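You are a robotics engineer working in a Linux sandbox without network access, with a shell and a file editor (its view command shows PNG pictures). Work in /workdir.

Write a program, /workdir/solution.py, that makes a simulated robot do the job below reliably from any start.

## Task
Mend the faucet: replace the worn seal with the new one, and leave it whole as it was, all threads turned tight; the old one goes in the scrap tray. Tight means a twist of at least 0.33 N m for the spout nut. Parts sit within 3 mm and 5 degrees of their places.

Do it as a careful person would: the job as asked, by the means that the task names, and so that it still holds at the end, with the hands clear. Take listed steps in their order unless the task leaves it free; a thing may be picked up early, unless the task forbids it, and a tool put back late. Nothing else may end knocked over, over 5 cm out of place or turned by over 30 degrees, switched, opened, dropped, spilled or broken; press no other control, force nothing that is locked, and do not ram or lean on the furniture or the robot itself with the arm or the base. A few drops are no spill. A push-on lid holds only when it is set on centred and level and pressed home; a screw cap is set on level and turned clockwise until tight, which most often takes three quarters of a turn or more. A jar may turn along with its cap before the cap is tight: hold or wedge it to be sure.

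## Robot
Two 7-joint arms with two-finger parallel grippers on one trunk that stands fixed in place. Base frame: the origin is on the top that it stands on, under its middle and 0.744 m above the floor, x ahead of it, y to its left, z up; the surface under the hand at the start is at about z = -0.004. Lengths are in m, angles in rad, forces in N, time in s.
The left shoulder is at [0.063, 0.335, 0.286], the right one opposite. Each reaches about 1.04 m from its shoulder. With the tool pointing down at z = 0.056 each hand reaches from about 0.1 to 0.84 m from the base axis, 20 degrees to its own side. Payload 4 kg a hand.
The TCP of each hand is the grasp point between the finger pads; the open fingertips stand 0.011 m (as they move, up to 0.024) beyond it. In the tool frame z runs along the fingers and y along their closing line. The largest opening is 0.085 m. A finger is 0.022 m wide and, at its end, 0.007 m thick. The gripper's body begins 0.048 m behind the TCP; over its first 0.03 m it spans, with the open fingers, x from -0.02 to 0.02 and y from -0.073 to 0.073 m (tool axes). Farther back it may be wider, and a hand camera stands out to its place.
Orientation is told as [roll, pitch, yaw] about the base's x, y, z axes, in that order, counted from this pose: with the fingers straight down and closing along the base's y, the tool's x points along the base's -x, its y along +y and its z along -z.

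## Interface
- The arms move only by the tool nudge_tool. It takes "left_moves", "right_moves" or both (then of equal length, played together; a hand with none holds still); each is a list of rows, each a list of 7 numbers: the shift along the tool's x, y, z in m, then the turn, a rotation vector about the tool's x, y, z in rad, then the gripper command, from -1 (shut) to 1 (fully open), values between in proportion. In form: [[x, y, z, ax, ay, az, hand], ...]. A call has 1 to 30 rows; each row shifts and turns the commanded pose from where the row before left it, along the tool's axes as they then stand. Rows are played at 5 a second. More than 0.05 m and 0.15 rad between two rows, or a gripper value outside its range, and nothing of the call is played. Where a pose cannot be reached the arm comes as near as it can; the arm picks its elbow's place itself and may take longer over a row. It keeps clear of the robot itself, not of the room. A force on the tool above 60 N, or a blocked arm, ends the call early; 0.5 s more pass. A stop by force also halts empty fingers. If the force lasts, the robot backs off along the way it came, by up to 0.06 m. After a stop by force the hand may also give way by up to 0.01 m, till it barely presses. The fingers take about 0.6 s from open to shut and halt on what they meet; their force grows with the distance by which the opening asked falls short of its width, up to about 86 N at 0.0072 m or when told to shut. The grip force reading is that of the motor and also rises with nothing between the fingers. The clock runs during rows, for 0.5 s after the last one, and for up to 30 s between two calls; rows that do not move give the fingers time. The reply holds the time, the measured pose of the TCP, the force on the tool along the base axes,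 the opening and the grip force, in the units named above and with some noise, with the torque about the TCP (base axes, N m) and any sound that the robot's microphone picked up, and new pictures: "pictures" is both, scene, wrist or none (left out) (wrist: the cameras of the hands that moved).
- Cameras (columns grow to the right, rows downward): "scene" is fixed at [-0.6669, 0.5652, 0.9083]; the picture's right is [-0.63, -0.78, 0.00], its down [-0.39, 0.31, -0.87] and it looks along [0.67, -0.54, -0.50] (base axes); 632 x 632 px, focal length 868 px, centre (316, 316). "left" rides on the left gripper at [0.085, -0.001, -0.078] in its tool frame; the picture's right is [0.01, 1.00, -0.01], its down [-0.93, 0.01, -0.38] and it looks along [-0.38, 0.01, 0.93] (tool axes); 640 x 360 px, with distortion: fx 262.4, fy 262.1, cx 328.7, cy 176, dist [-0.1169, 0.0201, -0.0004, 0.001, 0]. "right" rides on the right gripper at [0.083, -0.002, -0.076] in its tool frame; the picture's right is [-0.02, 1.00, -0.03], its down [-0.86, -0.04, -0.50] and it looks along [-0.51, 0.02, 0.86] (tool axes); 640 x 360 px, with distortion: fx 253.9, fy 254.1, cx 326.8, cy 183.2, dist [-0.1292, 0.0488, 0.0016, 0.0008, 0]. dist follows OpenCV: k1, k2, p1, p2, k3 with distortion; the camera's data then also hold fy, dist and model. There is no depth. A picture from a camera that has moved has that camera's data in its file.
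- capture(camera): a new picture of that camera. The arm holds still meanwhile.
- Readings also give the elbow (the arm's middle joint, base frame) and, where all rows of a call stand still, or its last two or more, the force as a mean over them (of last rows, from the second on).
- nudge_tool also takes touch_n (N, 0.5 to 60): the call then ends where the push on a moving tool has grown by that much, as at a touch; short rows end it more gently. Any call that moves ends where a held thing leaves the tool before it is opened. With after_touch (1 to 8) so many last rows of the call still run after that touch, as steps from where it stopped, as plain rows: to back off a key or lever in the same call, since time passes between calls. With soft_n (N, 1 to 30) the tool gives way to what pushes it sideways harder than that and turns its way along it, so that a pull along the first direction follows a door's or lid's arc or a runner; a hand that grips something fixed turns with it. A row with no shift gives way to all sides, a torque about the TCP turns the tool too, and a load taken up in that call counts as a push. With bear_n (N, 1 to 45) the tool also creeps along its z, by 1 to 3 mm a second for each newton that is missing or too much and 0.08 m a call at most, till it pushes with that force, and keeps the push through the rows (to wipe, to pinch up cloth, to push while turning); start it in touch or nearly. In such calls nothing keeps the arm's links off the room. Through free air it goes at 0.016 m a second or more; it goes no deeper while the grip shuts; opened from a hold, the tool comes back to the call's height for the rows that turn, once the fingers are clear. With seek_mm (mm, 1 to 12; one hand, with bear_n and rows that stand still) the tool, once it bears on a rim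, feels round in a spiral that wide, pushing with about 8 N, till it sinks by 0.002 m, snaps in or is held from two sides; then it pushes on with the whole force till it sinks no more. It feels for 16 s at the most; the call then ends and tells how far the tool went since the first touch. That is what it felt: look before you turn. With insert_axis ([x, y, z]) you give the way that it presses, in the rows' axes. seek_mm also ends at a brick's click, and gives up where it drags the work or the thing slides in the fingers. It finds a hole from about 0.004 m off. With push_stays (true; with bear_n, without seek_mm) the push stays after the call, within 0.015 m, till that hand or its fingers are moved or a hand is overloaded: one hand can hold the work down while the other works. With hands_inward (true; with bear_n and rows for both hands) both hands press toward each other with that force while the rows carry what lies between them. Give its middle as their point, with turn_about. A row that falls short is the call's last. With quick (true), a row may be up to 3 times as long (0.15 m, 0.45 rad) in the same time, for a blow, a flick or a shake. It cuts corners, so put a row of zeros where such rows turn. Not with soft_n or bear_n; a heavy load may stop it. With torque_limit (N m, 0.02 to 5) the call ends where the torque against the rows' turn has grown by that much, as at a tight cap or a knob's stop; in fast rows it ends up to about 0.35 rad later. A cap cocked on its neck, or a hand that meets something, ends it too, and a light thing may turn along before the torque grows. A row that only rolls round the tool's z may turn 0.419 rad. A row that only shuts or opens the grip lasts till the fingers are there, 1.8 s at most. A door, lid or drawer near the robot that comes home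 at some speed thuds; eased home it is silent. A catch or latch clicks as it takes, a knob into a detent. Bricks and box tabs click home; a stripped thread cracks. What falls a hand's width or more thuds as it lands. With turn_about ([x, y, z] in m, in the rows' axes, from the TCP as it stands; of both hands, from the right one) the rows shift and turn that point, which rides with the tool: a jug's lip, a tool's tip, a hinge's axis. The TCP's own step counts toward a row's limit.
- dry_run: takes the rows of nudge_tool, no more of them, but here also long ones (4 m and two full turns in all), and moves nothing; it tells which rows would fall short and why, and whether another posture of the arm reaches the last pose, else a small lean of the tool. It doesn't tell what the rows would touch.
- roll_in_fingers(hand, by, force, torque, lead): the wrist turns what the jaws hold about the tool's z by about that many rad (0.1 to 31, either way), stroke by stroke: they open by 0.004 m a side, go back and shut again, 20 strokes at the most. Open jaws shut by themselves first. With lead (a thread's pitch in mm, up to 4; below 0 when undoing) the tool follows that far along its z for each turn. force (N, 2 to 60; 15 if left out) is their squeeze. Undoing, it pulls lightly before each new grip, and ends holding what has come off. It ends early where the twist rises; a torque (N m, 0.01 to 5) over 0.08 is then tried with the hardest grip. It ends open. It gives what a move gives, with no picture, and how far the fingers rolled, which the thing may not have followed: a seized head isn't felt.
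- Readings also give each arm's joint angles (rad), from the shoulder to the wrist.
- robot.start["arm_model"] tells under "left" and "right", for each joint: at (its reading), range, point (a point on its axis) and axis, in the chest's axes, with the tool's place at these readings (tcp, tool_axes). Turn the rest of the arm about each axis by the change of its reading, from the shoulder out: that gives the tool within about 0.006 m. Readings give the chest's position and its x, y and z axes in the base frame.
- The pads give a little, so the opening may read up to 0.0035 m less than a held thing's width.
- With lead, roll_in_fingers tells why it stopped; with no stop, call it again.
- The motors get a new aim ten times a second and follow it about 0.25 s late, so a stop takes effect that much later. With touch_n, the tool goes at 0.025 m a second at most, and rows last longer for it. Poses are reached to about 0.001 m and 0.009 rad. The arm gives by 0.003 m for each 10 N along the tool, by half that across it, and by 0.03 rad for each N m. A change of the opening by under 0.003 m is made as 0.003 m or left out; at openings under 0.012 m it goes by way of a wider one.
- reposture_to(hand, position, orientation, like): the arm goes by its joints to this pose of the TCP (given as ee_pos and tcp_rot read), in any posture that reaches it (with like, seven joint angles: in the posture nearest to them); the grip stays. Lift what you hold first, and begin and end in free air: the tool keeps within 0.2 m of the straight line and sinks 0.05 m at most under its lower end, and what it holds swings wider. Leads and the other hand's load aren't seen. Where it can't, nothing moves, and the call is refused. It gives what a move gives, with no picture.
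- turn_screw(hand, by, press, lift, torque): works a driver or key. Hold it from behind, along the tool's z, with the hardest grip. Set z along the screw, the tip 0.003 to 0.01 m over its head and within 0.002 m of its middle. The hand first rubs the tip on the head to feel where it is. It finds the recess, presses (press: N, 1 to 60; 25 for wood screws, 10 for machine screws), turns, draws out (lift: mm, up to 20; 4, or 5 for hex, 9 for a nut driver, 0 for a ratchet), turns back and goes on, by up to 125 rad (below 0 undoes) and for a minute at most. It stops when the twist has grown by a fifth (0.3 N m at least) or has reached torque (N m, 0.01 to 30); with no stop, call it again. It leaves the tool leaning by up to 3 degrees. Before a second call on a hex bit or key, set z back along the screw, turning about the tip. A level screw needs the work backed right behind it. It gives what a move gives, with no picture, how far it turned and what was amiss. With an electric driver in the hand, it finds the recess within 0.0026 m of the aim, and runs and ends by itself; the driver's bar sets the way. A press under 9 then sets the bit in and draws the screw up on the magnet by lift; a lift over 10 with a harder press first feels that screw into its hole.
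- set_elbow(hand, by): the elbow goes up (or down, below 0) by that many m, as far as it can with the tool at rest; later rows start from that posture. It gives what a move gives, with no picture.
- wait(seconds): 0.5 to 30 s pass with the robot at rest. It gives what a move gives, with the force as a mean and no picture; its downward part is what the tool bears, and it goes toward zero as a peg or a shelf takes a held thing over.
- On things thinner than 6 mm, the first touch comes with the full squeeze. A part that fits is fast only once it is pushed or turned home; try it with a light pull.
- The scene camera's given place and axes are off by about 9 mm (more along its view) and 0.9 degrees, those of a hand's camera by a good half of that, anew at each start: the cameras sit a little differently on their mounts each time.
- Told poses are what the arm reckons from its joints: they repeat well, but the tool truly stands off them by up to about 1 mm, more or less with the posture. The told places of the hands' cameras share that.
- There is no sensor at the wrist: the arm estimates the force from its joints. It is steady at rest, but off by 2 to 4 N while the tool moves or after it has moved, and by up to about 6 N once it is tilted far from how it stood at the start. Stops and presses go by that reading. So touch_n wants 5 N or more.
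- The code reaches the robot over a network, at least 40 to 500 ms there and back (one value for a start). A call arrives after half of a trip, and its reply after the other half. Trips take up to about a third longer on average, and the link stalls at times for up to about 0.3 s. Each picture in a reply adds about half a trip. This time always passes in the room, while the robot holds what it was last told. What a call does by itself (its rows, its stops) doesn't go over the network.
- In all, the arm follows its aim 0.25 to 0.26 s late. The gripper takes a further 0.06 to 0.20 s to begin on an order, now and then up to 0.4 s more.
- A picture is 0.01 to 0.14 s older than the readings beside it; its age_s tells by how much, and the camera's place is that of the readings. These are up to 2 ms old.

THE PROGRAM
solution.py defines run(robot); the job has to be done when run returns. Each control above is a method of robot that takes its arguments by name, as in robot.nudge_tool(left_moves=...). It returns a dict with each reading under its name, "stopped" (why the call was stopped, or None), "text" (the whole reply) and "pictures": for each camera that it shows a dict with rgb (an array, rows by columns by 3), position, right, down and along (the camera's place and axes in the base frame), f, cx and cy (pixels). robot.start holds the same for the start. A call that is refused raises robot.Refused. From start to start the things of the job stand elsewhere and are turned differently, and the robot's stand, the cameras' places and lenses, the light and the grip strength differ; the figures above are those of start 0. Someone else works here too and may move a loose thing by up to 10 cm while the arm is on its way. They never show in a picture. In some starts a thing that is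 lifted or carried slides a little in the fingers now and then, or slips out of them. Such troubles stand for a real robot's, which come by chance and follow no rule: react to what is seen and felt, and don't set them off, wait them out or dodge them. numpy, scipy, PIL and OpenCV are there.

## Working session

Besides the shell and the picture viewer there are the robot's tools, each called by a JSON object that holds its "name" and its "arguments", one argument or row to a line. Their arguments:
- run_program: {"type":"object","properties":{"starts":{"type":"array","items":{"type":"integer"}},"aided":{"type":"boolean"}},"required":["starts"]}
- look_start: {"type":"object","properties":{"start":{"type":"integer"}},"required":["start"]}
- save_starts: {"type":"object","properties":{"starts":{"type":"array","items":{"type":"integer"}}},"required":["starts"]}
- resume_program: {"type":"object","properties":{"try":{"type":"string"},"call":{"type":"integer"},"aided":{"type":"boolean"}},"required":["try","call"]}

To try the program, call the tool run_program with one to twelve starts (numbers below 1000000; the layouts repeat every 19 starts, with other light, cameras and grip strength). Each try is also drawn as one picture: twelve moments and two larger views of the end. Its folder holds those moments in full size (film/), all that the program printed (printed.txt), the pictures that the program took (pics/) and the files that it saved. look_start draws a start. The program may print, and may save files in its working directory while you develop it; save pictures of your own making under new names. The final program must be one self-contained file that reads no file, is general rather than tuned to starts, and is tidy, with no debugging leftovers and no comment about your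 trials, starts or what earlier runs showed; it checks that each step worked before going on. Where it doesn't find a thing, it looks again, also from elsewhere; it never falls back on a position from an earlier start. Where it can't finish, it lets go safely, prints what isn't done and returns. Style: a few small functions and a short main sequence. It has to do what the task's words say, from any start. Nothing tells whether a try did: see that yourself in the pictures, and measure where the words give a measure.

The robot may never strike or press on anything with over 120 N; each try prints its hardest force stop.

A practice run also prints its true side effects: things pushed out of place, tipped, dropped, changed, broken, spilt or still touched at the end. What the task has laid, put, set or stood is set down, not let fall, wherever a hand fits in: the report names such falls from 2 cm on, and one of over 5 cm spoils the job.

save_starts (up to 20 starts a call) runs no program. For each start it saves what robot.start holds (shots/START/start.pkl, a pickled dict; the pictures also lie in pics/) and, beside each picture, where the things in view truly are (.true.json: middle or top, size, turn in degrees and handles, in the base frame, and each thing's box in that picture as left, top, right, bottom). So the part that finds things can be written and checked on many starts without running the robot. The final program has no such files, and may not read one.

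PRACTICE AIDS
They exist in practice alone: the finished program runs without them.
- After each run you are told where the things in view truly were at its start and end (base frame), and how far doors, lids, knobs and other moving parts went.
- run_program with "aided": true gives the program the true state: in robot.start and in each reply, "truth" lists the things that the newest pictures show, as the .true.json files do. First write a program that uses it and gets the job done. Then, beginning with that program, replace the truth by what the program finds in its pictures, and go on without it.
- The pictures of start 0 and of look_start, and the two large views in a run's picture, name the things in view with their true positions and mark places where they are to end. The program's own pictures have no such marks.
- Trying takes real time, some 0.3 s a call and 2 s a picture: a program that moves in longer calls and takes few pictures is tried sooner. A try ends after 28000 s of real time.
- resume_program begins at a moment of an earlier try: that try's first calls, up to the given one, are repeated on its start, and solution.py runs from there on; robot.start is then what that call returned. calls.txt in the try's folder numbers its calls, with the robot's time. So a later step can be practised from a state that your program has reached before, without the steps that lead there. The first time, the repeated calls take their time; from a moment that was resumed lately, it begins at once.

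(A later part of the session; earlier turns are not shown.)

```bash
cd /workdir && ls && wc -l src/p*.py && cat src/p0_base.py src/p1_hand.py
```

```text
__pycache__
dev
old
pics
runs
shots
solution.py
src
start0
v
  114 src/p0_base.py
  149 src/p1_hand.py
   46 src/p2_view.py
   96 src/p3_find.py
   78 src/p4_room.py
   83 src/p5_parts.py
  766 src/p6_job.py
 1332 total
"""Mend the faucet: strip it, swap the worn seal for the new one and build it up again."""
from collections import namedtuple
from contextlib import suppress
from functools import partial

import cv2
import numpy as np
from scipy import ndimage, optimize, signal
from scipy.spatial.distance import cdist
from scipy.spatial.transform import Rotation

UP = np.array([0.0, 0.0, 1.0])
DOWN = np.diag([-1.0, 1.0, -1.0])
DEG = np.pi / 180
BENCH = np.array([0.35, -0.1, 0.0])
MEETING = np.array([0.48, 0.0, 0.38])
DOT_Z, TIPPED_DOT_Z = 0.1985, 0.0281
RED = 0.5
CELL = 0.01
HIGH = 0.37
OVER_STEM = 0.2
LEAD = 0.0015 / (2 * np.pi)
YAWS = np.arange(0, 360, 10) * DEG
UPPER_ARM, FOREARM, WRIST = 0.42, 0.314, 0.31
JOINTS_FROM = np.array([-2.6, -0.15, -3, 0.35, -2.8, 0.15, -2.85])
JOINTS_TO = np.array([2.6, 2.1, 3, 2.45, 2.8, 2.0, 2.85])
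HAND_BALLS = np.array([[0, 0.055, -0.05, 0.022], [0, -0.055, -0.05, 0.022], [0, 0.035, -0.08, 0.035], [0, -0.035, -0.08, 0.035],
                       [0, 0.04, -0.005, 0.014], [0, -0.04, -0.005, 0.014], [-0.04, 0, -0.08, 0.025], [0.08, 0, -0.085, 0.03],
                       [0.056, 0.025, -0.165, 0.027], [0.056, -0.025, -0.165, 0.027], *([0, 0, -z, 0.05] for z in (0.14, 0.2, 0.26, 0.31))])

# seat: the height of the part's underside on the faucet; force: the grip that it needs, 0 for rubber;
# hold: the middle of its underside in the tool's axes; rims: the radii of the edges of its top; blues: the range of its blue tint;
# pitch, turn: of the hand against the part; length: how far its rod stands out; lean: how that tips it on the bench.
Part = namedtuple('Part', 'name seat height width force hold rims blues pitch turn length lean', defaults=((-3, 3), 0, 0, 0, 0))
LEVER = Part('faucet lever', 0.175, 0.0235, 0.0317, 90, (0, 0, 0.0265), (0.004, 0.0122), length=0.08, lean=27 * DEG)
DOME = Part('trim dome', 0.154, 0.018, 0.0495, 90, (0, 0, 0.024), (0.0133, 0.0168), (-0.3, 0.3))
NUT = Part('spout nut', 0.139, 0.014, 0.048, 42, (0, 0, 0.0247), (0.0182, 0.0241), (-3, -0.3))
RING = Part('slip ring', 0.13, 0.009, 0.0524, 40, (0, 0, 0.0235), (0.0187, 0.0264), (-0.3, 0.2))
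SPOUT = Part('spout', 0.074, 0.056, 0.019, 200, (0.068, 0, 0.051), (0.0187, 0.025), length=0.16, lean=11 * DEG)
WORN_SEAL = Part('worn seal', 0.064, 0.01, 0.054, 0, (0.0098, 0, 0.0222), (0.0187, 0.0268), (-0.6, 0.2), -39 * DEG)
NEW_SEAL = WORN_SEAL._replace(name='new seal', blues=(0.12, 3))
SLAB = (0.07, 0.08, 0.055)

# Straight stretches, counted out and up from the lever's red dot: their two ends and their radius.
TUBE = (0.045, -0.0895), (0.12, -0.0585), 0.0092
HANDLE = (0.028, 0.0015), (0.078, 0.014), 0.007
TIPPED_HANDLE = (0.0256, -0.0114), (0.0759, -0.0229), 0.007

# The parts that can fall over. spans: places on the part (out, up) with half its extent there (out, across, up), in mm;
# lies: the ways in which it comes to rest, as rise, lean, roll and the hub's width; by_rod: the part when it is held by its rod.
Shape = namedtuple('Shape', 'spans lies by_rod')
SHAPES = {LEVER: Shape([(0, 12, 11, 11, 12), (0, 12, -11, 11, 12), (26, 23, 0, 7, 4), (50, 29, 0, 7, 4), (77, 35.5, 0, 7, 4)],
                       [(0.007, 27, 0, 0.0317), (0.016, 6, 90, 0.0245), (0.016, 6, -90, 0.0245), (0.026, -11, 180, 0.0317)],
                       LEVER._replace(width=0.0165, hold=(0.055, 0, 0.04), lean=20 * DEG)),
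          SPOUT: Shape([(0, 28, 18, 18, 28), (0, 28, -18, 18, 28), (45, 34, 0, 9, 10), (82, 49, 0, 9, 10), (120, 64, 0, 9, 10), (162, 37, 10, 0, 0)],
                       [(0.005, 11, 0, 0.05), (0.025, 5, 90, 0.056), (0.025, 5, -90, 0.056), (0.058, -7, 180, 0.05)], SPOUT)}


class Trouble(Exception):
    """A step that could not be done."""


class Astray(Trouble):
    """A part is not where it should be."""


class OutOfReach(Trouble):
    """An arm cannot get to a pose from the posture that it is in."""


# ---------------------------------------------------------------- geometry

def heading(angle):
    return np.array([np.cos(angle), np.sin(angle), 0.0])


def bearing(v):
    return np.arctan2(v[..., 1], v[..., 0])


def wrap(angle):
    return (angle + np.pi) % (2 * np.pi) - np.pi


def at_height(p, z):
    return np.array([p[0], p[1], z])


def apart(a, b):
    """The level distance between places."""
    return np.linalg.norm((a - b)[..., :2], axis=-1)


def attitude(yaw, pitch=0.0, roll=0.0):
    """Tool axes. The hand camera faces along yaw; a negative pitch lowers it."""
    return Rotation.from_euler('xyz', [roll, pitch, yaw]).as_matrix() @ DOWN


def angles(R):
    """Yaw, pitch and roll of the tool axes R."""
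    return Rotation.from_matrix(R @ DOWN).as_euler('xyz')[::-1]


def turned(R, turn):
    return R @ Rotation.from_rotvec(turn).as_matrix()


def turn_between(R, S):
    return Rotation.from_matrix(R.T @ S).as_rotvec()


def fingertip(gap):
    """How far the fingertips stand beyond the TCP at this opening."""
    return 0.011 + 0.05715 * (np.sqrt(1 - (gap / 0.1143 - 0.094) ** 2) - 0.759)


# ---------------------------------------------------------------- arms

class Hand:
    """One arm: its readings, its commanded pose (p, R) and its moves."""

    def __init__(self, robot, name, readings):
        self.robot, self.name, self.readings = robot, name, readings
        self.side = 1 if name == 'left' else -1
        self.shoulder = np.array([0.06, 0.33 * self.side, 0.286])
        self.aside = np.array([0.36, 0.48 * self.side, 0.45]), attitude(-self.side * 90 * DEG, 10 * DEG)
        self.opening = 0.085
        self.mount = np.zeros(6)
        self.strength = self.bench = self.load = None
        self.heard = ''
        self.p, self.R = self.measured()

    def read(self, key):
        return np.array(self.readings[f'{self.name}_{key}'])

    def measured(self):
        return self.read('ee_pos'), attitude(*self.read('tcp_rot')[::-1])

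    def note(self, reply):
        self.readings.update(reply)
        self.heard = reply.get('heard') or self.heard

    def look(self):
        return View(self, self.robot.capture(camera=self.name)['pictures'][self.name])

    def joints(self, p, R):
        """The joint angles that give a pose with the elbow straight up."""
        mirror = np.diag([1, -self.side, 1])
        wrist = (p - WRIST * R[:, 2] - self.shoulder) @ mirror
        bend = np.arccos(np.clip(((wrist ** 2).sum(-1) - UPPER_ARM ** 2 - FOREARM ** 2) / (2 * UPPER_ARM * FOREARM), -1, 1))
        lean = np.arctan2(apart(wrist, 0), wrist[..., 2]) - np.arctan2(np.sin(bend), UPPER_ARM / FOREARM + np.cos(bend))
        rest = mirror @ R.T @ mirror @ Rotation.from_euler('yz', np.transpose([lean + bend, bearing(wrist)])).as_matrix()
        return np.transpose([bearing(wrist), lean, 0 * lean, bend, -bearing(rest[..., 2, :]), np.arccos(rest[..., 2, 2]), bearing(rest[..., 2])])

    def ease(self, p, R):
        """How far a pose keeps the joints from their ends and the wrist from the other arm, in rad; below 0 it is out of reach."""
        q = self.joints(p, R)
        from_other_arm = apart(p - WRIST * R[:, 2], self.shoulder * [1, -1, 1])
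        return np.minimum(np.minimum(q - JOINTS_FROM, JOINTS_TO - q).min(-1), 5 * (from_other_arm - 0.16))

    def route(self, p, R, height):
        """Poses up to a height, round the arm's base and down to a pose; the hand winds the way that its last joint can go."""
        def coordinates(p, R):
            wrist = p - WRIST * R[:, 2] - self.shoulder
            return np.array([np.hypot(*wrist[:2]), bearing(wrist), p[2], *angles(R)])

        def pose(u):
            R = attitude(*u[3:])
            return at_height(self.shoulder + u[0] * heading(u[1]) + WRIST * R[:, 2], u[2]), R

        a, b = coordinates(self.p, self.R), coordinates(p, R)
        b[3] = a[3] + wrap(b[3] - a[3])
        corners = np.array([a, *([min(u[0], 0.59), u[1], max(u[2], height), u[3], 0, 0] for u in (a, b) if height), b])
        way = np.concatenate(np.linspace(corners[:-1], corners[1:], 9, axis=1))
        twist = np.unwrap([self.read('joint angles')[6], *(self.joints(*pose(u))[6] for u in way)])[-1]
        corners[len(corners) // 2:, 3] += self.side * (twist - wrap(twist))
        poses = []
        for a, b in zip(corners, corners[1:]):
            length = 8 * np.linalg.norm(np.diff([pose(u)[0] for u in np.linspace(a, b, 9)], axis=0), axis=1).max()
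            count = 1 + int(max(length / 0.04, np.abs(b[3:] - a[3:]).sum() / 0.145))
            poses += [pose(u) for u in np.linspace(a, b, count + 1)[1:]] + [pose(b)]
        return poses

    def straight(self, p, step):
        count = 1 + int(np.linalg.norm(p - self.p) / step)
        return [(q, self.R) for q in np.linspace(self.p, p, count + 1)[1:]]

    def play(self, poses, **options):
        """Goes through closely spaced poses; gives the reason if the robot stopped early."""
        for first in range(0, len(poses), 30):
            rows = []
            for p, R in poses[first:first + 30]:
                row = np.round([*(self.R.T @ (p - self.p)), *turn_between(self.R, R), self.opening / 0.0425 - 1], 4)
                self.p, self.R = self.p + self.R @ row[:3], turned(self.R, row[3:6])
                rows.append(row.tolist())
            self.note(self.robot.nudge_tool(**{self.name + '_moves': rows}, **options))
            stop = self.readings['stopped'] or next((key for key in self.readings if 'out of reach' in key), None)
            if stop:
                p, R = self.measured()
                self.p, self.R = (at_height(self.p, p[2]), self.R) if "row's line" in stop else (p, R)
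                return stop
        return None

    def fly(self, poses, **options):
        """A move through free air, after which the measured pose corrects the commanded one."""
        if stop := self.play(poses, **options):
            raise (Astray if 'left the tool' in stop else OutOfReach if 'out of reach' in stop else Trouble)(stop)
        p, R = self.measured()
        self.p, self.R = self.p + 0.3 * (p - self.p), turned(self.R, 0.1 * turn_between(self.R, R))

    def follow_route(self, p, R, height, warily):
        poses = self.route(p, R, height)
        free = max(k for k, (q, _) in enumerate(poses, 1) if q[2] > 0.3 or not warily)
        self.fly(poses[:free])
        if poses[free:]:
            self.fly(poses[free:], touch_n=12)

    def travel(self, p, R, height=HIGH, warily=False):
        """Goes to a pose; an arm that falls short on the way, or whose wrist is folded backwards, is unwound first."""
        with suppress(OutOfReach):
            if not height or self.read('joint angles')[5] > 0.12:
                return self.follow_route(p, R, height, warily)
        with suppress(OutOfReach):
            self.line(at_height(self.p, HIGH), 0.03)
        self.swing(*self.aside)
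        self.follow_route(p, R, HIGH, warily)

    def line(self, p, step=0.015, **options):
        self.fly(self.straight(p, step), **options)

    def sink(self, z, force=7, step=0.003, slack=0.025):
        """Goes down towards a height until the push has grown by that force; gives how far over it the hand came to rest."""
        for _ in range(3):
            stop = self.play(self.straight(at_height(self.p, z), step), touch_n=force)
            short = self.measured()[0][2] - z
            if short < slack:
                break
        if not stop and short > 0.0015:
            self.play([(self.p + short * UP, self.R)])
        return short

    def helix(self, angle, p):
        """Poses that turn clockwise about the fingers on the way to a place."""
        shares = np.linspace(0, 1, 2 + int(abs(angle) / 0.4))[1:]
        return [(self.p + share * (p - self.p), turned(self.R, share * angle * UP)) for share in shares]

    def jaws(self, opening):
        self.opening = float(np.clip(opening, 0, 0.085))
        if self.play([(self.p, self.R)] * 3):
            self.play([(self.p, self.R)] * 3)
        return self.read('finger_gap')

    def swing(self, p, R):
        """Goes by the joints to a pose high up, into the posture that all routes start from."""
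        self.note(self.robot.reposture_to(hand=self.name, position=p.tolist(), orientation=angles(R)[::-1].tolist(), like=self.joints(p, R).tolist()))
        self.p, self.R = self.measured()

    def park(self):
        """Takes the hand and the elbow out of the other arm's way."""
        self.travel(*self.aside)
        if self.side * self.read('elbow')[1] < 0.29:
            self.swing(*self.aside)
```

```bash
cd /workdir && cat src/p6_job.py
```

```text
# ---------------------------------------------------------------- getting to know the site

class Site:
    """What is known of the bench and the faucet, and which hand does what."""

    def __init__(self, robot):
        readings = dict(robot.start)
        self.hand, self.helper = self.hands = [Hand(robot, name, readings) for name in ('right', 'left')]
        self.views = [View(hand, robot.start['pictures'][hand.name]) for hand in self.hands]
        self.places = {}  # of the parts that lie about, by name: the place and the yaws at which it can be taken
        self.yaws = {}  # of the hand for each part on the faucet
        self.tried = []  # places where a missing part has been looked for
        self.strokes = 0  # through which the nut stayed on its thread
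        self.room = self.foot = self.facing = self.scale = None

    def on_axis(self, height):
        return self.foot + self.scale * height * UP

    def in_slab(self, points):
        return (np.abs((points - self.foot) @ attitude(self.facing)) < SLAB).all(-1)

    def note_place(self, part, place, yaw=0.0):
        self.places[part.name] = place, [yaw] if part.length else YAWS
        self.room.posts[part.name] = [place, place + 0.65 * part.length * heading(yaw)], 0.03

    def untried(self, part, places):
        """Tells for each place whether a missing part may be there."""
        others = [self.foot, *self.tried, *(place for name, (place, _) in self.places.items() if name != part.name)]
        return np.all([apart(places, other) > 0.012 for other in others], axis=0)

    def margin(self, hand, p, R, ignoring=()):
        """How far a hand keeps from things and from its joints' ends at one or many places."""
        ease = np.minimum(hand.ease(p, R), hand.ease(p + 0.14 * UP, R))
        gap = (self.room.gaps(p[..., None, :] + HAND_BALLS[:, :3] @ R.T, ignoring) - HAND_BALLS[:, 3]).min(-1)
        return np.minimum(gap, np.where(ease > 0, 0.15 * ease, ease - 1)) + 0.005 * ease

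    def roomiest(self, hand, poses, ignoring=()):
        return max(poses, key=lambda pose: self.margin(hand, *pose, ignoring))

    def access(self, hand, part, places, yaws):
        """The margin of the best grasp of a part at one or many places."""
        return np.max([self.margin(hand, *grasp(part, places, yaw, part.lean), [part.name]) for yaw in yaws], axis=0)

    def free_spot(self, hand, part, later=()):
        """A bare place near the faucet, and the yaws there, at which a hand can lay a part and later hands can take it."""
        spots = self.room.cells[self.room.bare > 0.04, 0] + self.foot[2] * UP
        if not len(spots):
            raise Trouble('no bare place was found on the bench')
        choices, scores = YAWS[:, None] if part.length else [YAWS], []
        for yaws in choices:
            margins = [self.room.bare_round(spots + out * heading(yaws[0])) - 0.04 for out in np.arange(0, part.length + 0.01, 0.04)]
            margins += [self.access(*use, spots, yaws) for use in [(hand, part), *later]]
            scores.append(np.min(margins, axis=0).clip(max=0.035) - 0.04 * apart(spots, self.foot))
        choice, spot = peak(np.array(scores))
        return spots[spot], choices[choice]

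    def make_way(self, hand):
        """Sends the other hand aside."""
        for other in self.hands:
            if other is not hand and apart(other.p, other.aside[0]) > 0.01:
                other.park()


def grasp(part, place, yaw, lean=0.0):
    """The hand's pose when it holds a part that rests at a place, level or tipped."""
    R = attitude(yaw + part.turn, part.pitch + lean)
    return place + np.sin(lean) * part.width / 2 * UP - R @ part.hold, R


def descend(site, hand, poses, height, ignoring=()):
    """Comes down to a height over the roomiest of some poses, feeling the way where room is short; gives that pose's place."""
    p, R = site.roomiest(hand, poses, ignoring)
    hand.travel(p + height * UP, R, warily=site.margin(hand, p + height * UP, R, ignoring) < 0.012)
    return p


def survey(site):
    """Pictures of the bench from both hands, and a try of how hard they grip."""
    for hand in site.hands:
        hand.jaws(0)
        hand.strength = np.clip(hand.read('finger_force'), 35, 90)
        hand.jaws(0.02)
        hand.swing(*hand.aside)
        site.views.append(hand.look())
    for hand in site.hands:
        for x, y, z in (0.55, 0.22, 0.42), (0.24, 0.12, 0.45):
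            hand.travel(np.array([x, y * hand.side, z]), attitude(-hand.side * 90 * DEG), None)
            site.views.append(hand.look())
        hand.travel(*hand.aside, None)
        hand.bench = bench_colour([view for view in site.views if view.hand is hand])


def look_round(hand, place):
    """Pictures of the bench round a place, from high up and from all sides."""
    views = []
    for yaw in bearing(place - hand.shoulder) + np.linspace(-135, 135, 4) * DEG:
        out = place - 0.08 * heading(yaw) - hand.shoulder
        p = hand.shoulder + np.clip(apart(out, 0), 0.33, 0.5) * heading(np.clip(bearing(out), -1.2, 1.2))
        hand.travel(at_height(p, HIGH), attitude(yaw + bearing(p - hand.shoulder) - bearing(place - hand.shoulder)))
        views.append(hand.look())
    return views


def circle(site, hand, dot):
    """Close pictures of the faucet's top from all round."""
    site.make_way(hand)
    stances = [(0, (0.05, -0.07, 0.09)), (25, (0, 0.05, 0.14)), (-25, (0.03, 0, 0.1)),
               (0, (0.03, 0.08, 0.08)), (25, (0, 0, 0.09)), (0, (0.01, 0, 0.06))]
    views = []
    for k, turn in enumerate(np.linspace(-130, 130, 6) * DEG):
        for pitch, offset in stances[k:] + stances[:k]:
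            R = attitude(bearing(hand.shoulder - dot) - hand.side * turn, pitch * DEG)
            if hand.ease(dot - R @ offset, R) > 0.05:
                hand.travel(dot - R @ offset, R, None if views else HIGH)
                views.append(hand.look())
                break
    return views


def find_faucet(site):
    """Finds the red dot on the faucet's axis and the ways that lever and spout point; the hand on the spout's side helps."""
    for dot in dot_candidates(site.views):
        dot, _ = calibrate(site.views, dot, 0.03)
        close = circle(site, site.helper, dot) + circle(site, site.hand, dot)
        site.views += close
        dot, agreeing = calibrate(site.views, dot, 0.02)
        if sum(view in agreeing for view in close) > len(close) / 2:
            site.facing, spout = rod_bearing(site.views, dot, HANDLE), rod_bearing(site.views, dot, TUBE)
            site.yaws = {LEVER: site.facing, SPOUT: spout}
            site.helper, site.hand = sorted(site.hands, key=lambda hand: abs(wrap(bearing(hand.shoulder - dot) - spout)))
            return dot
    raise Trouble('the faucet was not found')


def map_bench(site, dot):
    """Finds the new seal and maps what stands on the bench."""
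    site.make_way(site.hand)
    site.views += look_round(site.hand, next(blue_rings(site.views)))
    seal, foot = at_height(next(blue_rings(site.views)), 0), at_height(dot, 0)
    site.foot = foot
    site.room = room = Room(site.views, site.in_slab)
    lever, spout = heading(site.facing), heading(site.yaws[SPOUT])
    for out in 0, 0.04 * lever, 0.06 * spout, 0.12 * spout:
        room.clear_above(foot + out + 0.045 * UP, 0.075)
    room.posts['arms'] = [at_height(hand.shoulder, 0.6) for hand in site.hands], 0.07
    room.posts['column'] = [foot + 0.17 * UP], 0.035
    room.posts[SPOUT.name] = [foot + out * spout + 0.12 * UP for out in (0.06, 0.11, 0.15)], 0.035
    room.posts[LEVER.name] = [foot + 0.06 * lever + 0.19 * UP], 0.03
    room.clear_above(seal - CELL * UP, 0.04)
    site.note_place(NEW_SEAL, seal)


def feel_bench(site, dot):
    """Feels the bench's height, which with the dot's height tells the faucet's size."""
    hand = site.hand
    site.make_way(hand)
    spot, yaws = site.free_spot(hand, RING)
    descend(site, hand, [grasp(RING, spot, yaw) for yaw in yaws], 0.035)
    site.foot[2] = hand.sink(0, step=0.002, slack=0.04) - fingertip(hand.read('finger_gap'))
    site.scale = (dot[2] - site.foot[2]) / DOT_Z
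    site.places[NEW_SEAL.name][0][2] = site.foot[2]
    if abs(site.foot[2]) > 0.02:
        raise Trouble('the bench was not felt where it was seen')


# ---------------------------------------------------------------- looking for parts

def likeness(site, view, part, grid, step):
    """How much each point of a grid on the bench looks like the place under a part's top."""
    if part is LEVER:
        return 3 * dot_likeness(view, grid + site.scale * TIPPED_DOT_Z * UP, step).clip(0)
    return ring_likeness(view.sample(grid + site.scale * part.height * UP), step, site.scale * np.array(part.rims), part.blues)


def spot_of(site, part):
    """The place on the bench under the middle of a part's top."""
    place, yaws = site.places[part.name]
    return place + site.scale * part.height * np.sin(part.lean) * heading(yaws[0])


def sight(site, view, part):
    """Tells whether a close picture shows a part where it should lie, and notes its exact place."""
    spot, yaw = spot_of(site, part), site.places[part.name][1][0]
    grid = level_grid(spot, 0.05, 0.0005)
    score = likeness(site, view, part, grid, 0.0005) * (apart(grid, spot) < 0.02)
    best = peak(blur(score, 2))
    if score[best] < 0.43 or apart(grid[best], spot) > 0.016:
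        return False
    if part is LEVER:
        yaw = rod_bearing([view], grid[best] + site.scale * TIPPED_DOT_Z * UP, TIPPED_HANDLE)
    site.note_place(part, grid[best] - site.scale * part.height * np.sin(part.lean) * heading(yaw), yaw)
    return True


def look_again(site, hand, place):
    """A picture with the hand at a place, from another side than the last one."""
    descend(site, hand, [(place, attitude(angles(hand.R)[0] + turn)) for turn in YAWS[9:28]], 0)
    return hand.look()


def lying(part, lie):
    """Where a fallen part's underside is, from the bench under its hub, and its axes."""
    axes = attitude(0, lie[1] * DEG, lie[2] * DEG) @ DOWN
    return at_height(-axes[:, 2] * part.height / 2, lie[0]), axes


def fallen_pose(site, views, part, centre, reach, upright=False):
    """How well the pictures show the lever or the spout within reach of a place, and its place, yaw and lie."""
    fits, spans, grid = [], np.array(SHAPES[part].spans) / 1000, level_grid(centre, 0.1 + 0.6 * reach, 0.002)
    for lie in SHAPES[part].lies[:1 if upright else None]:
        origin, axes = lying(part, lie)
        middles, halves = origin + spans[:, :2] @ axes.T[::2], spans[:, 2:] @ axes.T * [1, 1, 0]
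        for yaw, places, scores in outline_fits(views, grid, site.scale * middles, site.scale * halves):
            scores *= site.untried(part, places) * ~site.in_slab(places) * (1 - (apart(places, centre) / reach) ** 2)
            fits.append((scores.max(), places[scores.argmax()], yaw, lie))
    return max(fits, key=lambda fit: fit[0])


def search(site, hand, part):
    """Looks round, from elsewhere each time, and notes the likeliest place of a missing part; tells whether its top was seen."""
    last, tries = site.places.get(part.name, [site.foot])[0], len(site.tried)
    views = look_round(hand, last + 0.06 * tries * heading(2.4 * tries))
    site.room.carve(views)
    grid = level_grid(at_height(BENCH, site.foot[2]), 0.66, 0.0015)
    grid[site.in_slab(grid), 2] += site.scale * SLAB[2]
    votes = np.array([cv2.dilate(likeness(site, view, part, grid, 0.0015).clip(0, 1), disc(2)) ** 2 for view in views])
    votes = blur((votes.sum(0) - 0.8 * votes.max(0)) * site.untried(part, grid), 1)
    top_seen = votes.max() > 0.55
    site.note_place(part, grid[peak(votes)] if top_seen or not part.length else fallen_pose(site, views, part, last, 0.5)[1])
    return top_seen


# ---------------------------------------------------------------- taking parts

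def straddle(site, hand, part, p, spare=0.02):
    """Lowers the open fingers round a part; tells whether they got all the way down."""
    hand.jaws(site.scale * part.width + spare)
    hand.line(at_height(p, min(hand.p[2], p[2] + 0.03)))
    return hand.sink(p[2], 10, 0.004, 0.003) < 0.004


def check_hold(site, hand, part):
    if hand.read('finger_force') < 1.5 or part.force and abs(hand.read('finger_gap') - site.scale * part.width) > 0.004:
        raise Astray(f'the {part.name} is not in the fingers')


def grip(site, hand, part):
    hand.jaws(site.scale * part.width - (0.0085 * part.force / hand.strength or 0.01))
    check_hold(site, hand, part)
    hand.load = part


def cradle(hand, gap, detour):
    """Sets the fingers to a gap at which a seal is held, yet slides on the column; they need a run-up for each try."""
    for _ in range(5):
        if abs(hand.jaws(gap) - gap) < 0.00055:
            return
        hand.jaws(gap + detour)
    hand.jaws(gap)


def tamp(site, hand, seal, p):
    """Pushes a seal down onto its seat with the fingertips, which also tells that it is there."""
    hand.jaws(0.83 * site.scale * seal.width)
    short = hand.sink(p[2] - 0.003, 7, 0.005, 0.018)
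    hand.line(hand.p + 0.005 * UP)
    if not 0.005 < short < 0.018:
        raise Astray(f'the {seal.name} is not on its seat')


def over_faucet(site, hand, part):
    """Brings the hand over the faucet's stem; gives its place when the part is on its seat."""
    if part not in site.yaws:
        poses = [grasp(part, site.on_axis(part.seat), yaw) for yaw in YAWS]
        site.yaws[part] = angles(site.roomiest(hand, poses, ['column', SPOUT.name, NEW_SEAL.name])[1])[0]
    hand.travel(*grasp(part, site.on_axis(OVER_STEM + 0.035), site.yaws[part]))
    return grasp(part, site.on_axis(part.seat), site.yaws[part])[0]


def lift_off(site, hand, part):
    """Draws a held part up over the stem. The robot may take a light hold for a loss, so the check comes at the top."""
    start, top = hand.p, grasp(part, site.on_axis(OVER_STEM + 0.005), 0)[0][2]
    for z, step in (start[2] + 0.024, 0.004), (top, 0.007), (top, 0.007):
        with suppress(Astray):
            hand.line(at_height(start, z), step)
    grip(site, hand, part)


def pull_off(site, hand, part):
    """Takes a pushed-on or loose part off the faucet."""
    p = over_faucet(site, hand, part)
    if part.force:
        straddle(site, hand, part, p, 0.05 if part is SPOUT else 0.018)
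        grip(site, hand, part)
    else:
        tamp(site, hand, part, p)
        straddle(site, hand, part, p, 0.01)
        pinched = hand.jaws(0.89 * site.scale * part.width)
        hand.jaws(pinched + 0.007)
        cradle(hand, pinched + 0.00075, 0.007)
        hand.load = part
    lift_off(site, hand, part)


def hover(site, hand, part):
    """Brings the open hand over a part that lies about; gives its place for the grasp."""
    place, yaws = site.places[part.name]
    if site.access(hand, part, place, yaws) > -0.04:
        with suppress(Trouble):
            return descend(site, hand, [grasp(part, place, yaw, part.lean) for yaw in yaws], 0.06, [part.name])
< truncated lines 313-404 >
...."""
    tray, floor = find_tray(site.views), site.foot
    for _ in range(4):
        if tray:
            floor = at_height(tray[0], site.foot[2] + 0.003)
            site.room.clear_above(floor + 0.02 * UP, 0.055)
            yaws = tray[1] + YAWS[np.abs(np.sin(YAWS)) > 0.75]
            p = descend(site, hand, [grasp(seal, floor + 0.02 * UP, yaw, lean * DEG) for yaw in yaws for lean in (14, 24)], 0.07)
            if (tray := find_tray([hand.look()])) and apart(tray[0], floor) < 0.015:
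                break
        tray = find_tray(look_round(hand, floor))
    else:
        raise Trouble('the scrap tray was not found')
    hand.line(p + at_height(tray[0] - floor, 0.02))
    short = hand.sink(p[2] - 0.024, slack=0.018)
    check_hold(site, hand, seal)
    if short > 0.018:
        raise Trouble('the worn seal does not go into the scrap tray')
    let_go(site, hand, seal, 0.06, 0.005)
    site.note_place(seal, floor := at_height(tray[0], floor[2]))
    if not 0.4 < np.mean(tint(hand.look().sample(level_grid(floor, 0.034, 0.002)))[..., 0] > RED) < 0.92:
        raise Astray('the worn seal is not in the scrap tray')


def slip_on(site, hand, seal):
    """Slides the new seal down the column, and eases the hold where it binds."""
    site.yaws[seal] = site.yaws[WORN_SEAL]
    p = over_faucet(site, hand, seal)
    hand.line(p + site.scale * 0.112 * UP)
    cradle(hand, 0.933 * site.scale * seal.width, -0.006)
    for _ in range(5):
        if hand.sink(p[2], 7, 0.004, 1) < 0.006:
            break
        if hand.read('finger_force') > 8:
            cradle(hand, hand.read('finger_gap') + 0.0005, -0.006)
    let_go(site, hand, seal, 0.018)
    tamp(site, hand, seal, p)


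def hub_top(site, view, bottom):
    """Where a picture shows the top of the spout's hub, whose underside should be at a place."""
    return ring_middle(view, bottom + site.scale * 0.053 * UP, 0.014, site.scale * np.array(SPOUT.rims), np.arange(-0.01, 0.0141, 0.001))


def aim_spout(site, hand, bottom, goal):
    """Sights down the bore of the spout, which may have slid in the fingers, and brings it upright with its underside at a goal."""
    view, (p, R), yaw = hand.look(), hand.measured(), site.yaws[SPOUT]
    top = hub_top(site, view, bottom)
    bottom = ring_middle(view, top - site.scale * 0.053 * UP, 0.011, [site.scale * SPOUT.rims[0]])
    upright = attitude(yaw, angles(R)[1] - (top - bottom) @ heading(yaw) / SPOUT.height)
    hand.travel(goal - upright @ R.T @ (bottom - p), upright, None)


def fit_spout(site, hand, spout):
    """Lowers the spout by sight. It would turn in the fingers before a catch is felt, so a look tells that it is on the column."""
    over_faucet(site, hand, spout)
    way = [site.on_axis(height) for height in (OVER_STEM + 0.035, OVER_STEM + 0.005, OVER_STEM, OVER_STEM - 0.01, 0.143)]
    for _ in range(4):
        for bottom, goal in zip(way, way[1:-1]):
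            aim_spout(site, hand, bottom, goal)
        check_hold(site, hand, spout)
        hold = hand.p - way[-2]
        hand.sink((way[-1] + hold)[2], 6, 0.002, 0.012)
        if hub_top(site, hand.look(), way[-1])[2] < site.on_axis(0.2)[2]:
            break
        hand.line(way[0] + hold)
    else:
        raise Trouble('the spout does not go onto the column')
    if hand.sink((site.on_axis(spout.seat - 0.002) + hold)[2], 6, slack=0.015) > 0.015:
        raise Trouble('the spout does not go down')
    let_go(site, hand, spout, 0.045)


def lower_onto(site, hand, part, proud=0.0):
    """Lowers a held part down the faucet's axis until it rests that much over its seat; feels for the way where it catches."""
    p = over_faucet(site, hand, part)
    hand.line(p + site.scale * (OVER_STEM - part.seat) * UP)
    for attempt, allowed in enumerate((0.016, 0.021, 0.024)):
        if attempt:
            hand.play([(hand.p, hand.R)] * 3, bear_n=10, seek_mm=5)
            hand.p, hand.R = hand.measured()
        short = hand.sink(p[2] + proud - 0.012, slack=1)
        check_hold(site, hand, part)
        if 0.002 < short < allowed:
            return
    rise_clear(site, hand)
    lay_aside(site, hand, part)
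    raise Astray(f'the {part.name} did not come to rest on its seat')


def put_on(site, hand, part):
    lower_onto(site, hand, part)
    let_go(site, hand, part, 0.045)


def press_on(site, hand, part):
    """Sets a push fit on and presses it home with the fingertips."""
    hand.heard = ''
    put_on(site, hand, part)
    top = site.on_axis(part.seat + part.height) + fingertip(hand.jaws(sum(part.rims) - 0.007)) * UP
    hand.line(top + 0.02 * UP)
    for force in 46, 54:
        hand.sink(top[2] - 0.035, force, 0.0015, 1)
        hand.line(hand.p + 0.01 * UP)
        if 'snap' in hand.heard:
            return
    if hand.sink(top[2]) > 0.003:
        raise Astray(f'the {part.name} is not home')


def fit_lever(site, hand, lever):
    """Presses the lever on and checks that it points as it did."""
    site.yaws[lever] = site.facing
    press_on(site, hand, lever)
    dot = site.on_axis(DOT_Z)
    site.yaws[lever] = rod_bearing(circle(site, hand, dot), dot, HANDLE)
    if abs(wrap(site.yaws[lever] - site.facing)) > 2.5 * DEG:
        raise Astray('the lever sits askew')


# ---------------------------------------------------------------- the nut

def full_stroke(site):
    """The yaws between which the hand can turn over the faucet."""
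    return bearing(site.foot - site.hand.shoulder) + np.array([42, 318]) * DEG


def short_stroke(site):
    """The yaws between which the hand's camera stays away from the spout."""
    first, last = full_stroke(site)
    over = first + (site.yaws[SPOUT] + np.pi - first + 42 * DEG) % (2 * np.pi) - 42 * DEG
    return max((first, over - 65 * DEG), (over + 65 * DEG, last), key=np.diff)


def turn_nut(hand, angle):
    if stop := hand.play(hand.helix(angle, hand.p - angle * LEAD * UP)):
        raise Trouble(stop)


def new_grip(site, hand, angle, rise):
    """Lets go of the nut, which has risen that far from its seat, and takes it again with the hand turned."""
    hand.jaws(site.scale * NUT.width + 0.011)
    hand.fly(hand.helix(angle, grasp(NUT, site.on_axis(NUT.seat) + rise * UP, 0)[0]))
    grip(site, hand, NUT)


def comes_along(hand):
    """Tugs lightly at what is held."""
    start, before = hand.p, hand.measured()[0]
    hand.play(hand.straight(start + 0.005 * UP, 0.003))
    free = hand.measured()[0][2] - before[2] > 0.003
    if not free:
        hand.play([(start, hand.R)])
    return free


def unscrew(site, hand):
    """Turns the nut off its thread and counts the strokes."""
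    site.yaws[NUT], last = full_stroke(site)
    stroke = last - site.yaws[NUT]
    straddle(site, hand, NUT, over_faucet(site, hand, NUT) + site.strokes * stroke * LEAD * UP, 0.012)
    grip(site, hand, NUT)
    while site.strokes < 20:
        turn_nut(hand, -stroke)
        if comes_along(hand):
            return lift_off(site, hand, NUT)
        site.strokes += 1
        new_grip(site, hand, stroke, site.strokes * stroke * LEAD)
    raise Trouble('the spout nut does not come off')


def steady_spout(site, helper):
    """The helping hand keeps the spout pointing as it did, since the nut drags it along."""
    yaw = site.yaws[SPOUT]
    p = site.on_axis(0.146) + site.scale * 0.125 * heading(yaw)
    poses = [(p, attitude(yaw + np.pi, pitch * DEG, roll * DEG)) for pitch in (-20, -30) for roll in (0, -15, 15)]
    helper.jaws(0.06)
    helper.travel(p + 0.045 * UP, site.roomiest(helper, poses, ['column'])[1])
    straddle(site, helper, SPOUT, p, 0.04)
    helper.jaws(site.scale * SPOUT.width + 0.001)


def tighten(site, hand):
    """Turns the nut step by step until the twist is twice what is asked, since it is only read roughly."""
    left = stroke = np.ptp(short_stroke(site))
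    torque = 0
    for _ in range(150):
        angle = 0.25 if torque < 0.25 else 0.08
        if angle > left:
            new_grip(site, hand, left - stroke, 0.001)
            left = stroke
        turn_nut(hand, angle)
        left -= angle
        torque = hand.read('ft_torque')[2]
        if torque > 0.7:
            return
    raise Trouble('the spout nut does not get tight')


def screw_on(site, hand, nut):
    """Sets the nut on its thread, lets it settle, runs it down and tightens it."""
    site.yaws[nut], last = full_stroke(site)
    stroke = last - site.yaws[nut]
    lower_onto(site, hand, nut, 0.0095)
    for left in range(site.strokes + 1, 2, -1):
        new_grip(site, hand, -stroke, left * stroke * LEAD)
        hand.play([(hand.p - 0.001 * UP, hand.R)])
        turn_nut(hand, stroke)
    new_grip(site, hand, site.yaws[nut] - short_stroke(site)[1], 0.002)
    steady_spout(site, site.helper)
    tighten(site, hand)
    let_go(site, hand, nut, 0.07)
    let_go(site, site.helper, SPOUT, 0.05)
    site.make_way(hand)


# ---------------------------------------------------------------- a fallen lever or spout

def meetings(giver, taker, part, lie):
    """Pairs of poses in the air, the easiest first: one hand holds a part as it lay, the other has its rod from the part's top."""
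    origin, axes = lying(part, lie)
    (p, R), (q, S) = (grasp(hold, 0, 0) for hold in (giver.load, SHAPES[part].by_rod))
    turns = (attitude(yaw, pitch * DEG, -lie[2] / 2 * DEG) @ DOWN for yaw in YAWS for pitch in (0, -25, 25))
    pairs = [((MEETING + T @ p, T @ R), (MEETING + T @ (origin + axes @ q), T @ axes @ S)) for T in turns]
    pairs = [pair for pair in pairs if pair[0][1][1, 2] * giver.side < -0.4 > pair[1][1][1, 2] * taker.side]
    return sorted(pairs, key=lambda pair: -min(giver.ease(*pair[0]), taker.ease(*pair[1])))[:12]


def hand_over(site, holder, part, lie):
    """Passes a part to the other hand; gives the hand that holds it in the end."""
    other, = (hand for hand in site.hands if hand is not holder)
    holder.park()
    other.jaws(0.05)
    for offer, (p, R) in meetings(holder, other, part, lie):
        with suppress(holder.robot.Refused):
            holder.swing(*offer)
            other.swing(p - 0.1 * R[:, 2], R)
            break
    else:
        raise Trouble(f'the {part.name} cannot be turned upright')
    with suppress(Trouble):
        other.line(p, touch_n=10)
        grip(site, other, SHAPES[part].by_rod)
        holder, other = other, holder
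    other.jaws(other.read('finger_gap') + 0.02)
    other.load = None
    other.line(other.p - 0.1 * other.R[:, 2])
    for hand in other, holder:
        hand.swing(*hand.aside)
    return holder


def stand_up(site, hand, part):
    """Takes the lever or the spout by its hub as it has fallen and lays it upright in the open, where this hand can get at it."""
    upright = search(site, hand, part) and part is LEVER
    place, _ = site.places[part.name]
    arm = min(site.hands, key=lambda arm: abs(apart(arm.shoulder, place) - 0.45))
    site.make_way(arm)
    score, place, yaw, lie = fallen_pose(site, look_round(arm, place), part, place, 0.04, upright)
    site.tried.append(place)
    if score < 0.12:
        raise Astray(f'the {part.name} was not found')
    site.note_place(part, place, yaw)
    site.room.clear_above(place - 2 * CELL * UP, 0.07)
    arm, hub = best_hold(site, part._replace(width=lie[3]))
    site.make_way(arm)
    arm.jaws(hub.width + 0.02)
    p = hover(site, arm, hub)
    for spare in 0.02, 0.01, 0.003:
        if straddle(site, arm, hub, p, spare):
            break
    grip(site, arm, hub._replace(hold=tuple(hub.hold + (p - arm.p) @ arm.R)))
    site.tried.clear()
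    arm.line(arm.p + 0.04 * UP)
    if lie[2]:
        arm = hand_over(site, arm, part, lie)
    lay_aside(site, arm, arm.load, [(hand, part)])
    site.make_way(hand)


# ---------------------------------------------------------------- the job

def rise_clear(site, hand):
    """Draws a hand that is at the faucet straight up over its top."""
    if site.scale and apart(hand.p, site.foot) < 0.1 and hand.p[2] < 0.24:
        hand.line(at_height(hand.p, 0.24), 0.02)


def recover(site, part):
    """Frees the hand that has lost or missed a part and notes where it fell; one lost over the stem most likely slid down it."""
    hand = max(site.hands, key=lambda hand: (part.name == getattr(hand.load, 'name', None), apart(hand.p, hand.aside[0])))
    if hand.load and apart(place := at_height(hand.p + hand.R @ hand.load.hold, site.foot[2]), site.foot) > 0.02:
        site.note_place(part, place)
    let_go(site, hand, part._replace(width=max(part.width, hand.read('finger_gap'))), 0.01, 0.018)
    rise_clear(site, hand)


def move(site, hand, part, put):
    """Takes a part from where it is and puts it somewhere; if it goes astray, it is looked for and taken again."""
    missing = False
    for _ in range(7):
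        site.make_way(hand)
        taken = False
        try:
            if missing:
                (stand_up if part.length else search)(site, hand, part)
            if not hand.load:
                take(site, hand, part)
            taken = True
            put(site, hand, part)
            return rise_clear(site, hand)
        except Astray:
            was_held = taken or hand.load
            recover(site, part)
            missing = part.name in site.places or not was_held
    raise Trouble(f'the {part.name} has gone astray')


def give_up(site, hand):
    """Sets down what a hand holds, unless the faucet bears it, and takes the hand out of the way."""
    if hand.load:
        underside = hand.p + hand.R @ hand.load.hold
        if apart(underside, site.foot) > 0.02 or underside[2] > site.on_axis(OVER_STEM - 0.012)[2]:
            lay_aside(site, hand, hand.load)
    hand.jaws(hand.read('finger_gap') + 0.012)
    rise_clear(site, hand)
    hand.park()


def mend(site):
    survey(site)
    dot = find_faucet(site)
    map_bench(site, dot)
    feel_bench(site, dot)
    hand, helper = site.hand, site.helper
    nearer = min(site.hands, key=lambda arm: apart(arm.shoulder, dot))  # a stretched arm is too weak for the push fits
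    keep_room(site, hand, NEW_SEAL)
    move(site, nearer, LEVER, lay_aside)
    move(site, nearer, DOME, lay_aside)
    lay_out(site, hand, NEW_SEAL)
    keep_room(site, hand, NEW_SEAL)
    move(site, hand, NUT, lay_aside)
    move(site, hand, RING, lay_aside)
    move(site, helper, SPOUT, hold_aside)
    move(site, hand, WORN_SEAL, scrap)
    move(site, hand, NEW_SEAL, slip_on)
    move(site, helper, SPOUT, fit_spout)
    move(site, hand, RING, put_on)
    move(site, hand, NUT, screw_on)
    move(site, nearer, DOME, press_on)
    move(site, nearer, LEVER, fit_lever)
    nearer.park()


def run(robot):
    site = Site(robot)
    try:
        mend(site)
    except (Trouble, robot.Refused) as trouble:
        for hand in sorted(site.hands, key=lambda hand: -apart(hand.p, hand.aside[0])):
            with suppress(Trouble, robot.Refused):
                give_up(site, hand)
        print(f'The faucet is not mended: {trouble}. Parts that are off it: {", ".join(site.places) or "none"}.')
```

```bash
cd /workdir && sed -n 305,410p src/p6_job.py
```

```text
def hover(site, hand, part):
    """Brings the open hand over a part that lies about; gives its place for the grasp."""
    place, yaws = site.places[part.name]
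    if site.access(hand, part, place, yaws) > -0.04:
        with suppress(Trouble):
            return descend(site, hand, [grasp(part, place, yaw, part.lean) for yaw in yaws], 0.06, [part.name])
    raise Astray(f'the {part.name} is out of reach')


def pick_up(site, hand, part):
    """Picks a part up after a close look, from a second side if the first does not show it."""
    hand.jaws(0.085)
    site.tried.append(spot := spot_of(site, part))
    hover(site, hand, part)
    if not sight(site, hand.look(), part):
        if not sight(site, look_again(site, hand, spot + 0.13 * UP), part):
            raise Astray(f'the {part.name} was not found')
        hover(site, hand, part)
    site.tried.clear()
    place, yaws = site.places[part.name]
    p, R = grasp(part, place, yaws[0] if part.length else angles(hand.R)[0], part.lean)
    hand.travel(p + 0.04 * UP, R, None)
    if not straddle(site, hand, part, p):
        raise Astray(f'the {part.name} is not between the fingers')
    grip(site, hand, part)
    hand.line(hand.p + 0.04 * UP)


def slanted(part, pitch, turn):
    """The part as it is held round its middle, with the hand at another slant."""
    depth = max(part.hold[2], 0.0232)
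    return part._replace(pitch=pitch, turn=turn, lean=0, hold=(-0.66 * depth * np.sin(pitch), 0, depth))


def best_hold(site, part):
    """The free hand and the slant with which a part that lies about is best got at."""
    holds = [slanted(part, pitch * DEG, turn) for pitch in (0, -18, 18, -35, 35) for turn in ((0, np.pi) if part.length else [0])]
    uses = [(hand, hold) for hold in holds for hand in site.hands if not hand.load]
    return max(uses, key=lambda use: min(site.access(*use, *site.places[part.name]), 0.015))


def lay_out(site, hand, part):
    """Moves a round part into the open, unless this hand can get at it."""
    (arm, hold), where = best_hold(site, part), site.places[part.name]
    if site.access(hand, part, *where) < min(0.004, site.access(arm, hold, *where)):
        move(site, arm, hold, partial(lay_aside, later=[(hand, part)]))
        site.make_way(hand)


def keep_room(site, hand, part):
    """Keeps other parts from being laid where the hand will be when it picks this one up."""
    p, R = site.roomiest(hand, [grasp(part, spot_of(site, part), yaw) for yaw in YAWS], [part.name])
    for *centre, radius in HAND_BALLS[HAND_BALLS[:, 2] > -0.1]:
        site.room.reserve(p + R @ centre, radius)


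def take(site, hand, part):
    if part.name in site.places:
        if not part.length:
            lay_out(site, hand, part)
        pick_up(site, hand, part)
    elif part is NUT:
        unscrew(site, hand)
    else:
        pull_off(site, hand, part)
    site.places.pop(part.name, None)
    site.room.posts.pop(part.name, None)


# ---------------------------------------------------------------- putting parts

def let_go(site, hand, part, rise, spare=0.012):
    hand.jaws(site.scale * part.width + spare)
    hand.load = None
    hand.line(hand.p + rise * UP)


def lay_aside(site, hand, part, later=()):
    """Sets a held part down on a bare place of the bench; it is let go only once the bench bears it."""
    for _ in range(3):
        spot, yaws = site.free_spot(hand, part, later)
        p = descend(site, hand, [grasp(part, spot, yaw, part.lean) for yaw in yaws], 0.035)
        short = hand.sink(p[2] - 0.007)
        check_hold(site, hand, part)
        if 0.002 < short < 0.021:
            let_go(site, hand, part, 0.06)
            return site.note_place(part, spot, yaws[0])
        site.room.reserve(spot, 0.04)
    raise Trouble(f'no place was found for the {part.name}')


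def hold_aside(site, hand, part):
    hand.park()
    check_hold(site, hand, part)


def scrap(site, hand, seal):
    """Lays the worn seal in the tray, with the fingers opening along its length."""
    tray, floor = find_tray(site.views), site.foot
    for _ in range(4):
        if tray:
            floor = at_height(tray[0], site.foot[2] + 0.003)
            site.room.clear_above(floor + 0.02 * UP, 0.055)
            yaws = tray[1] + YAWS[np.abs(np.sin(YAWS)) > 0.75]
```

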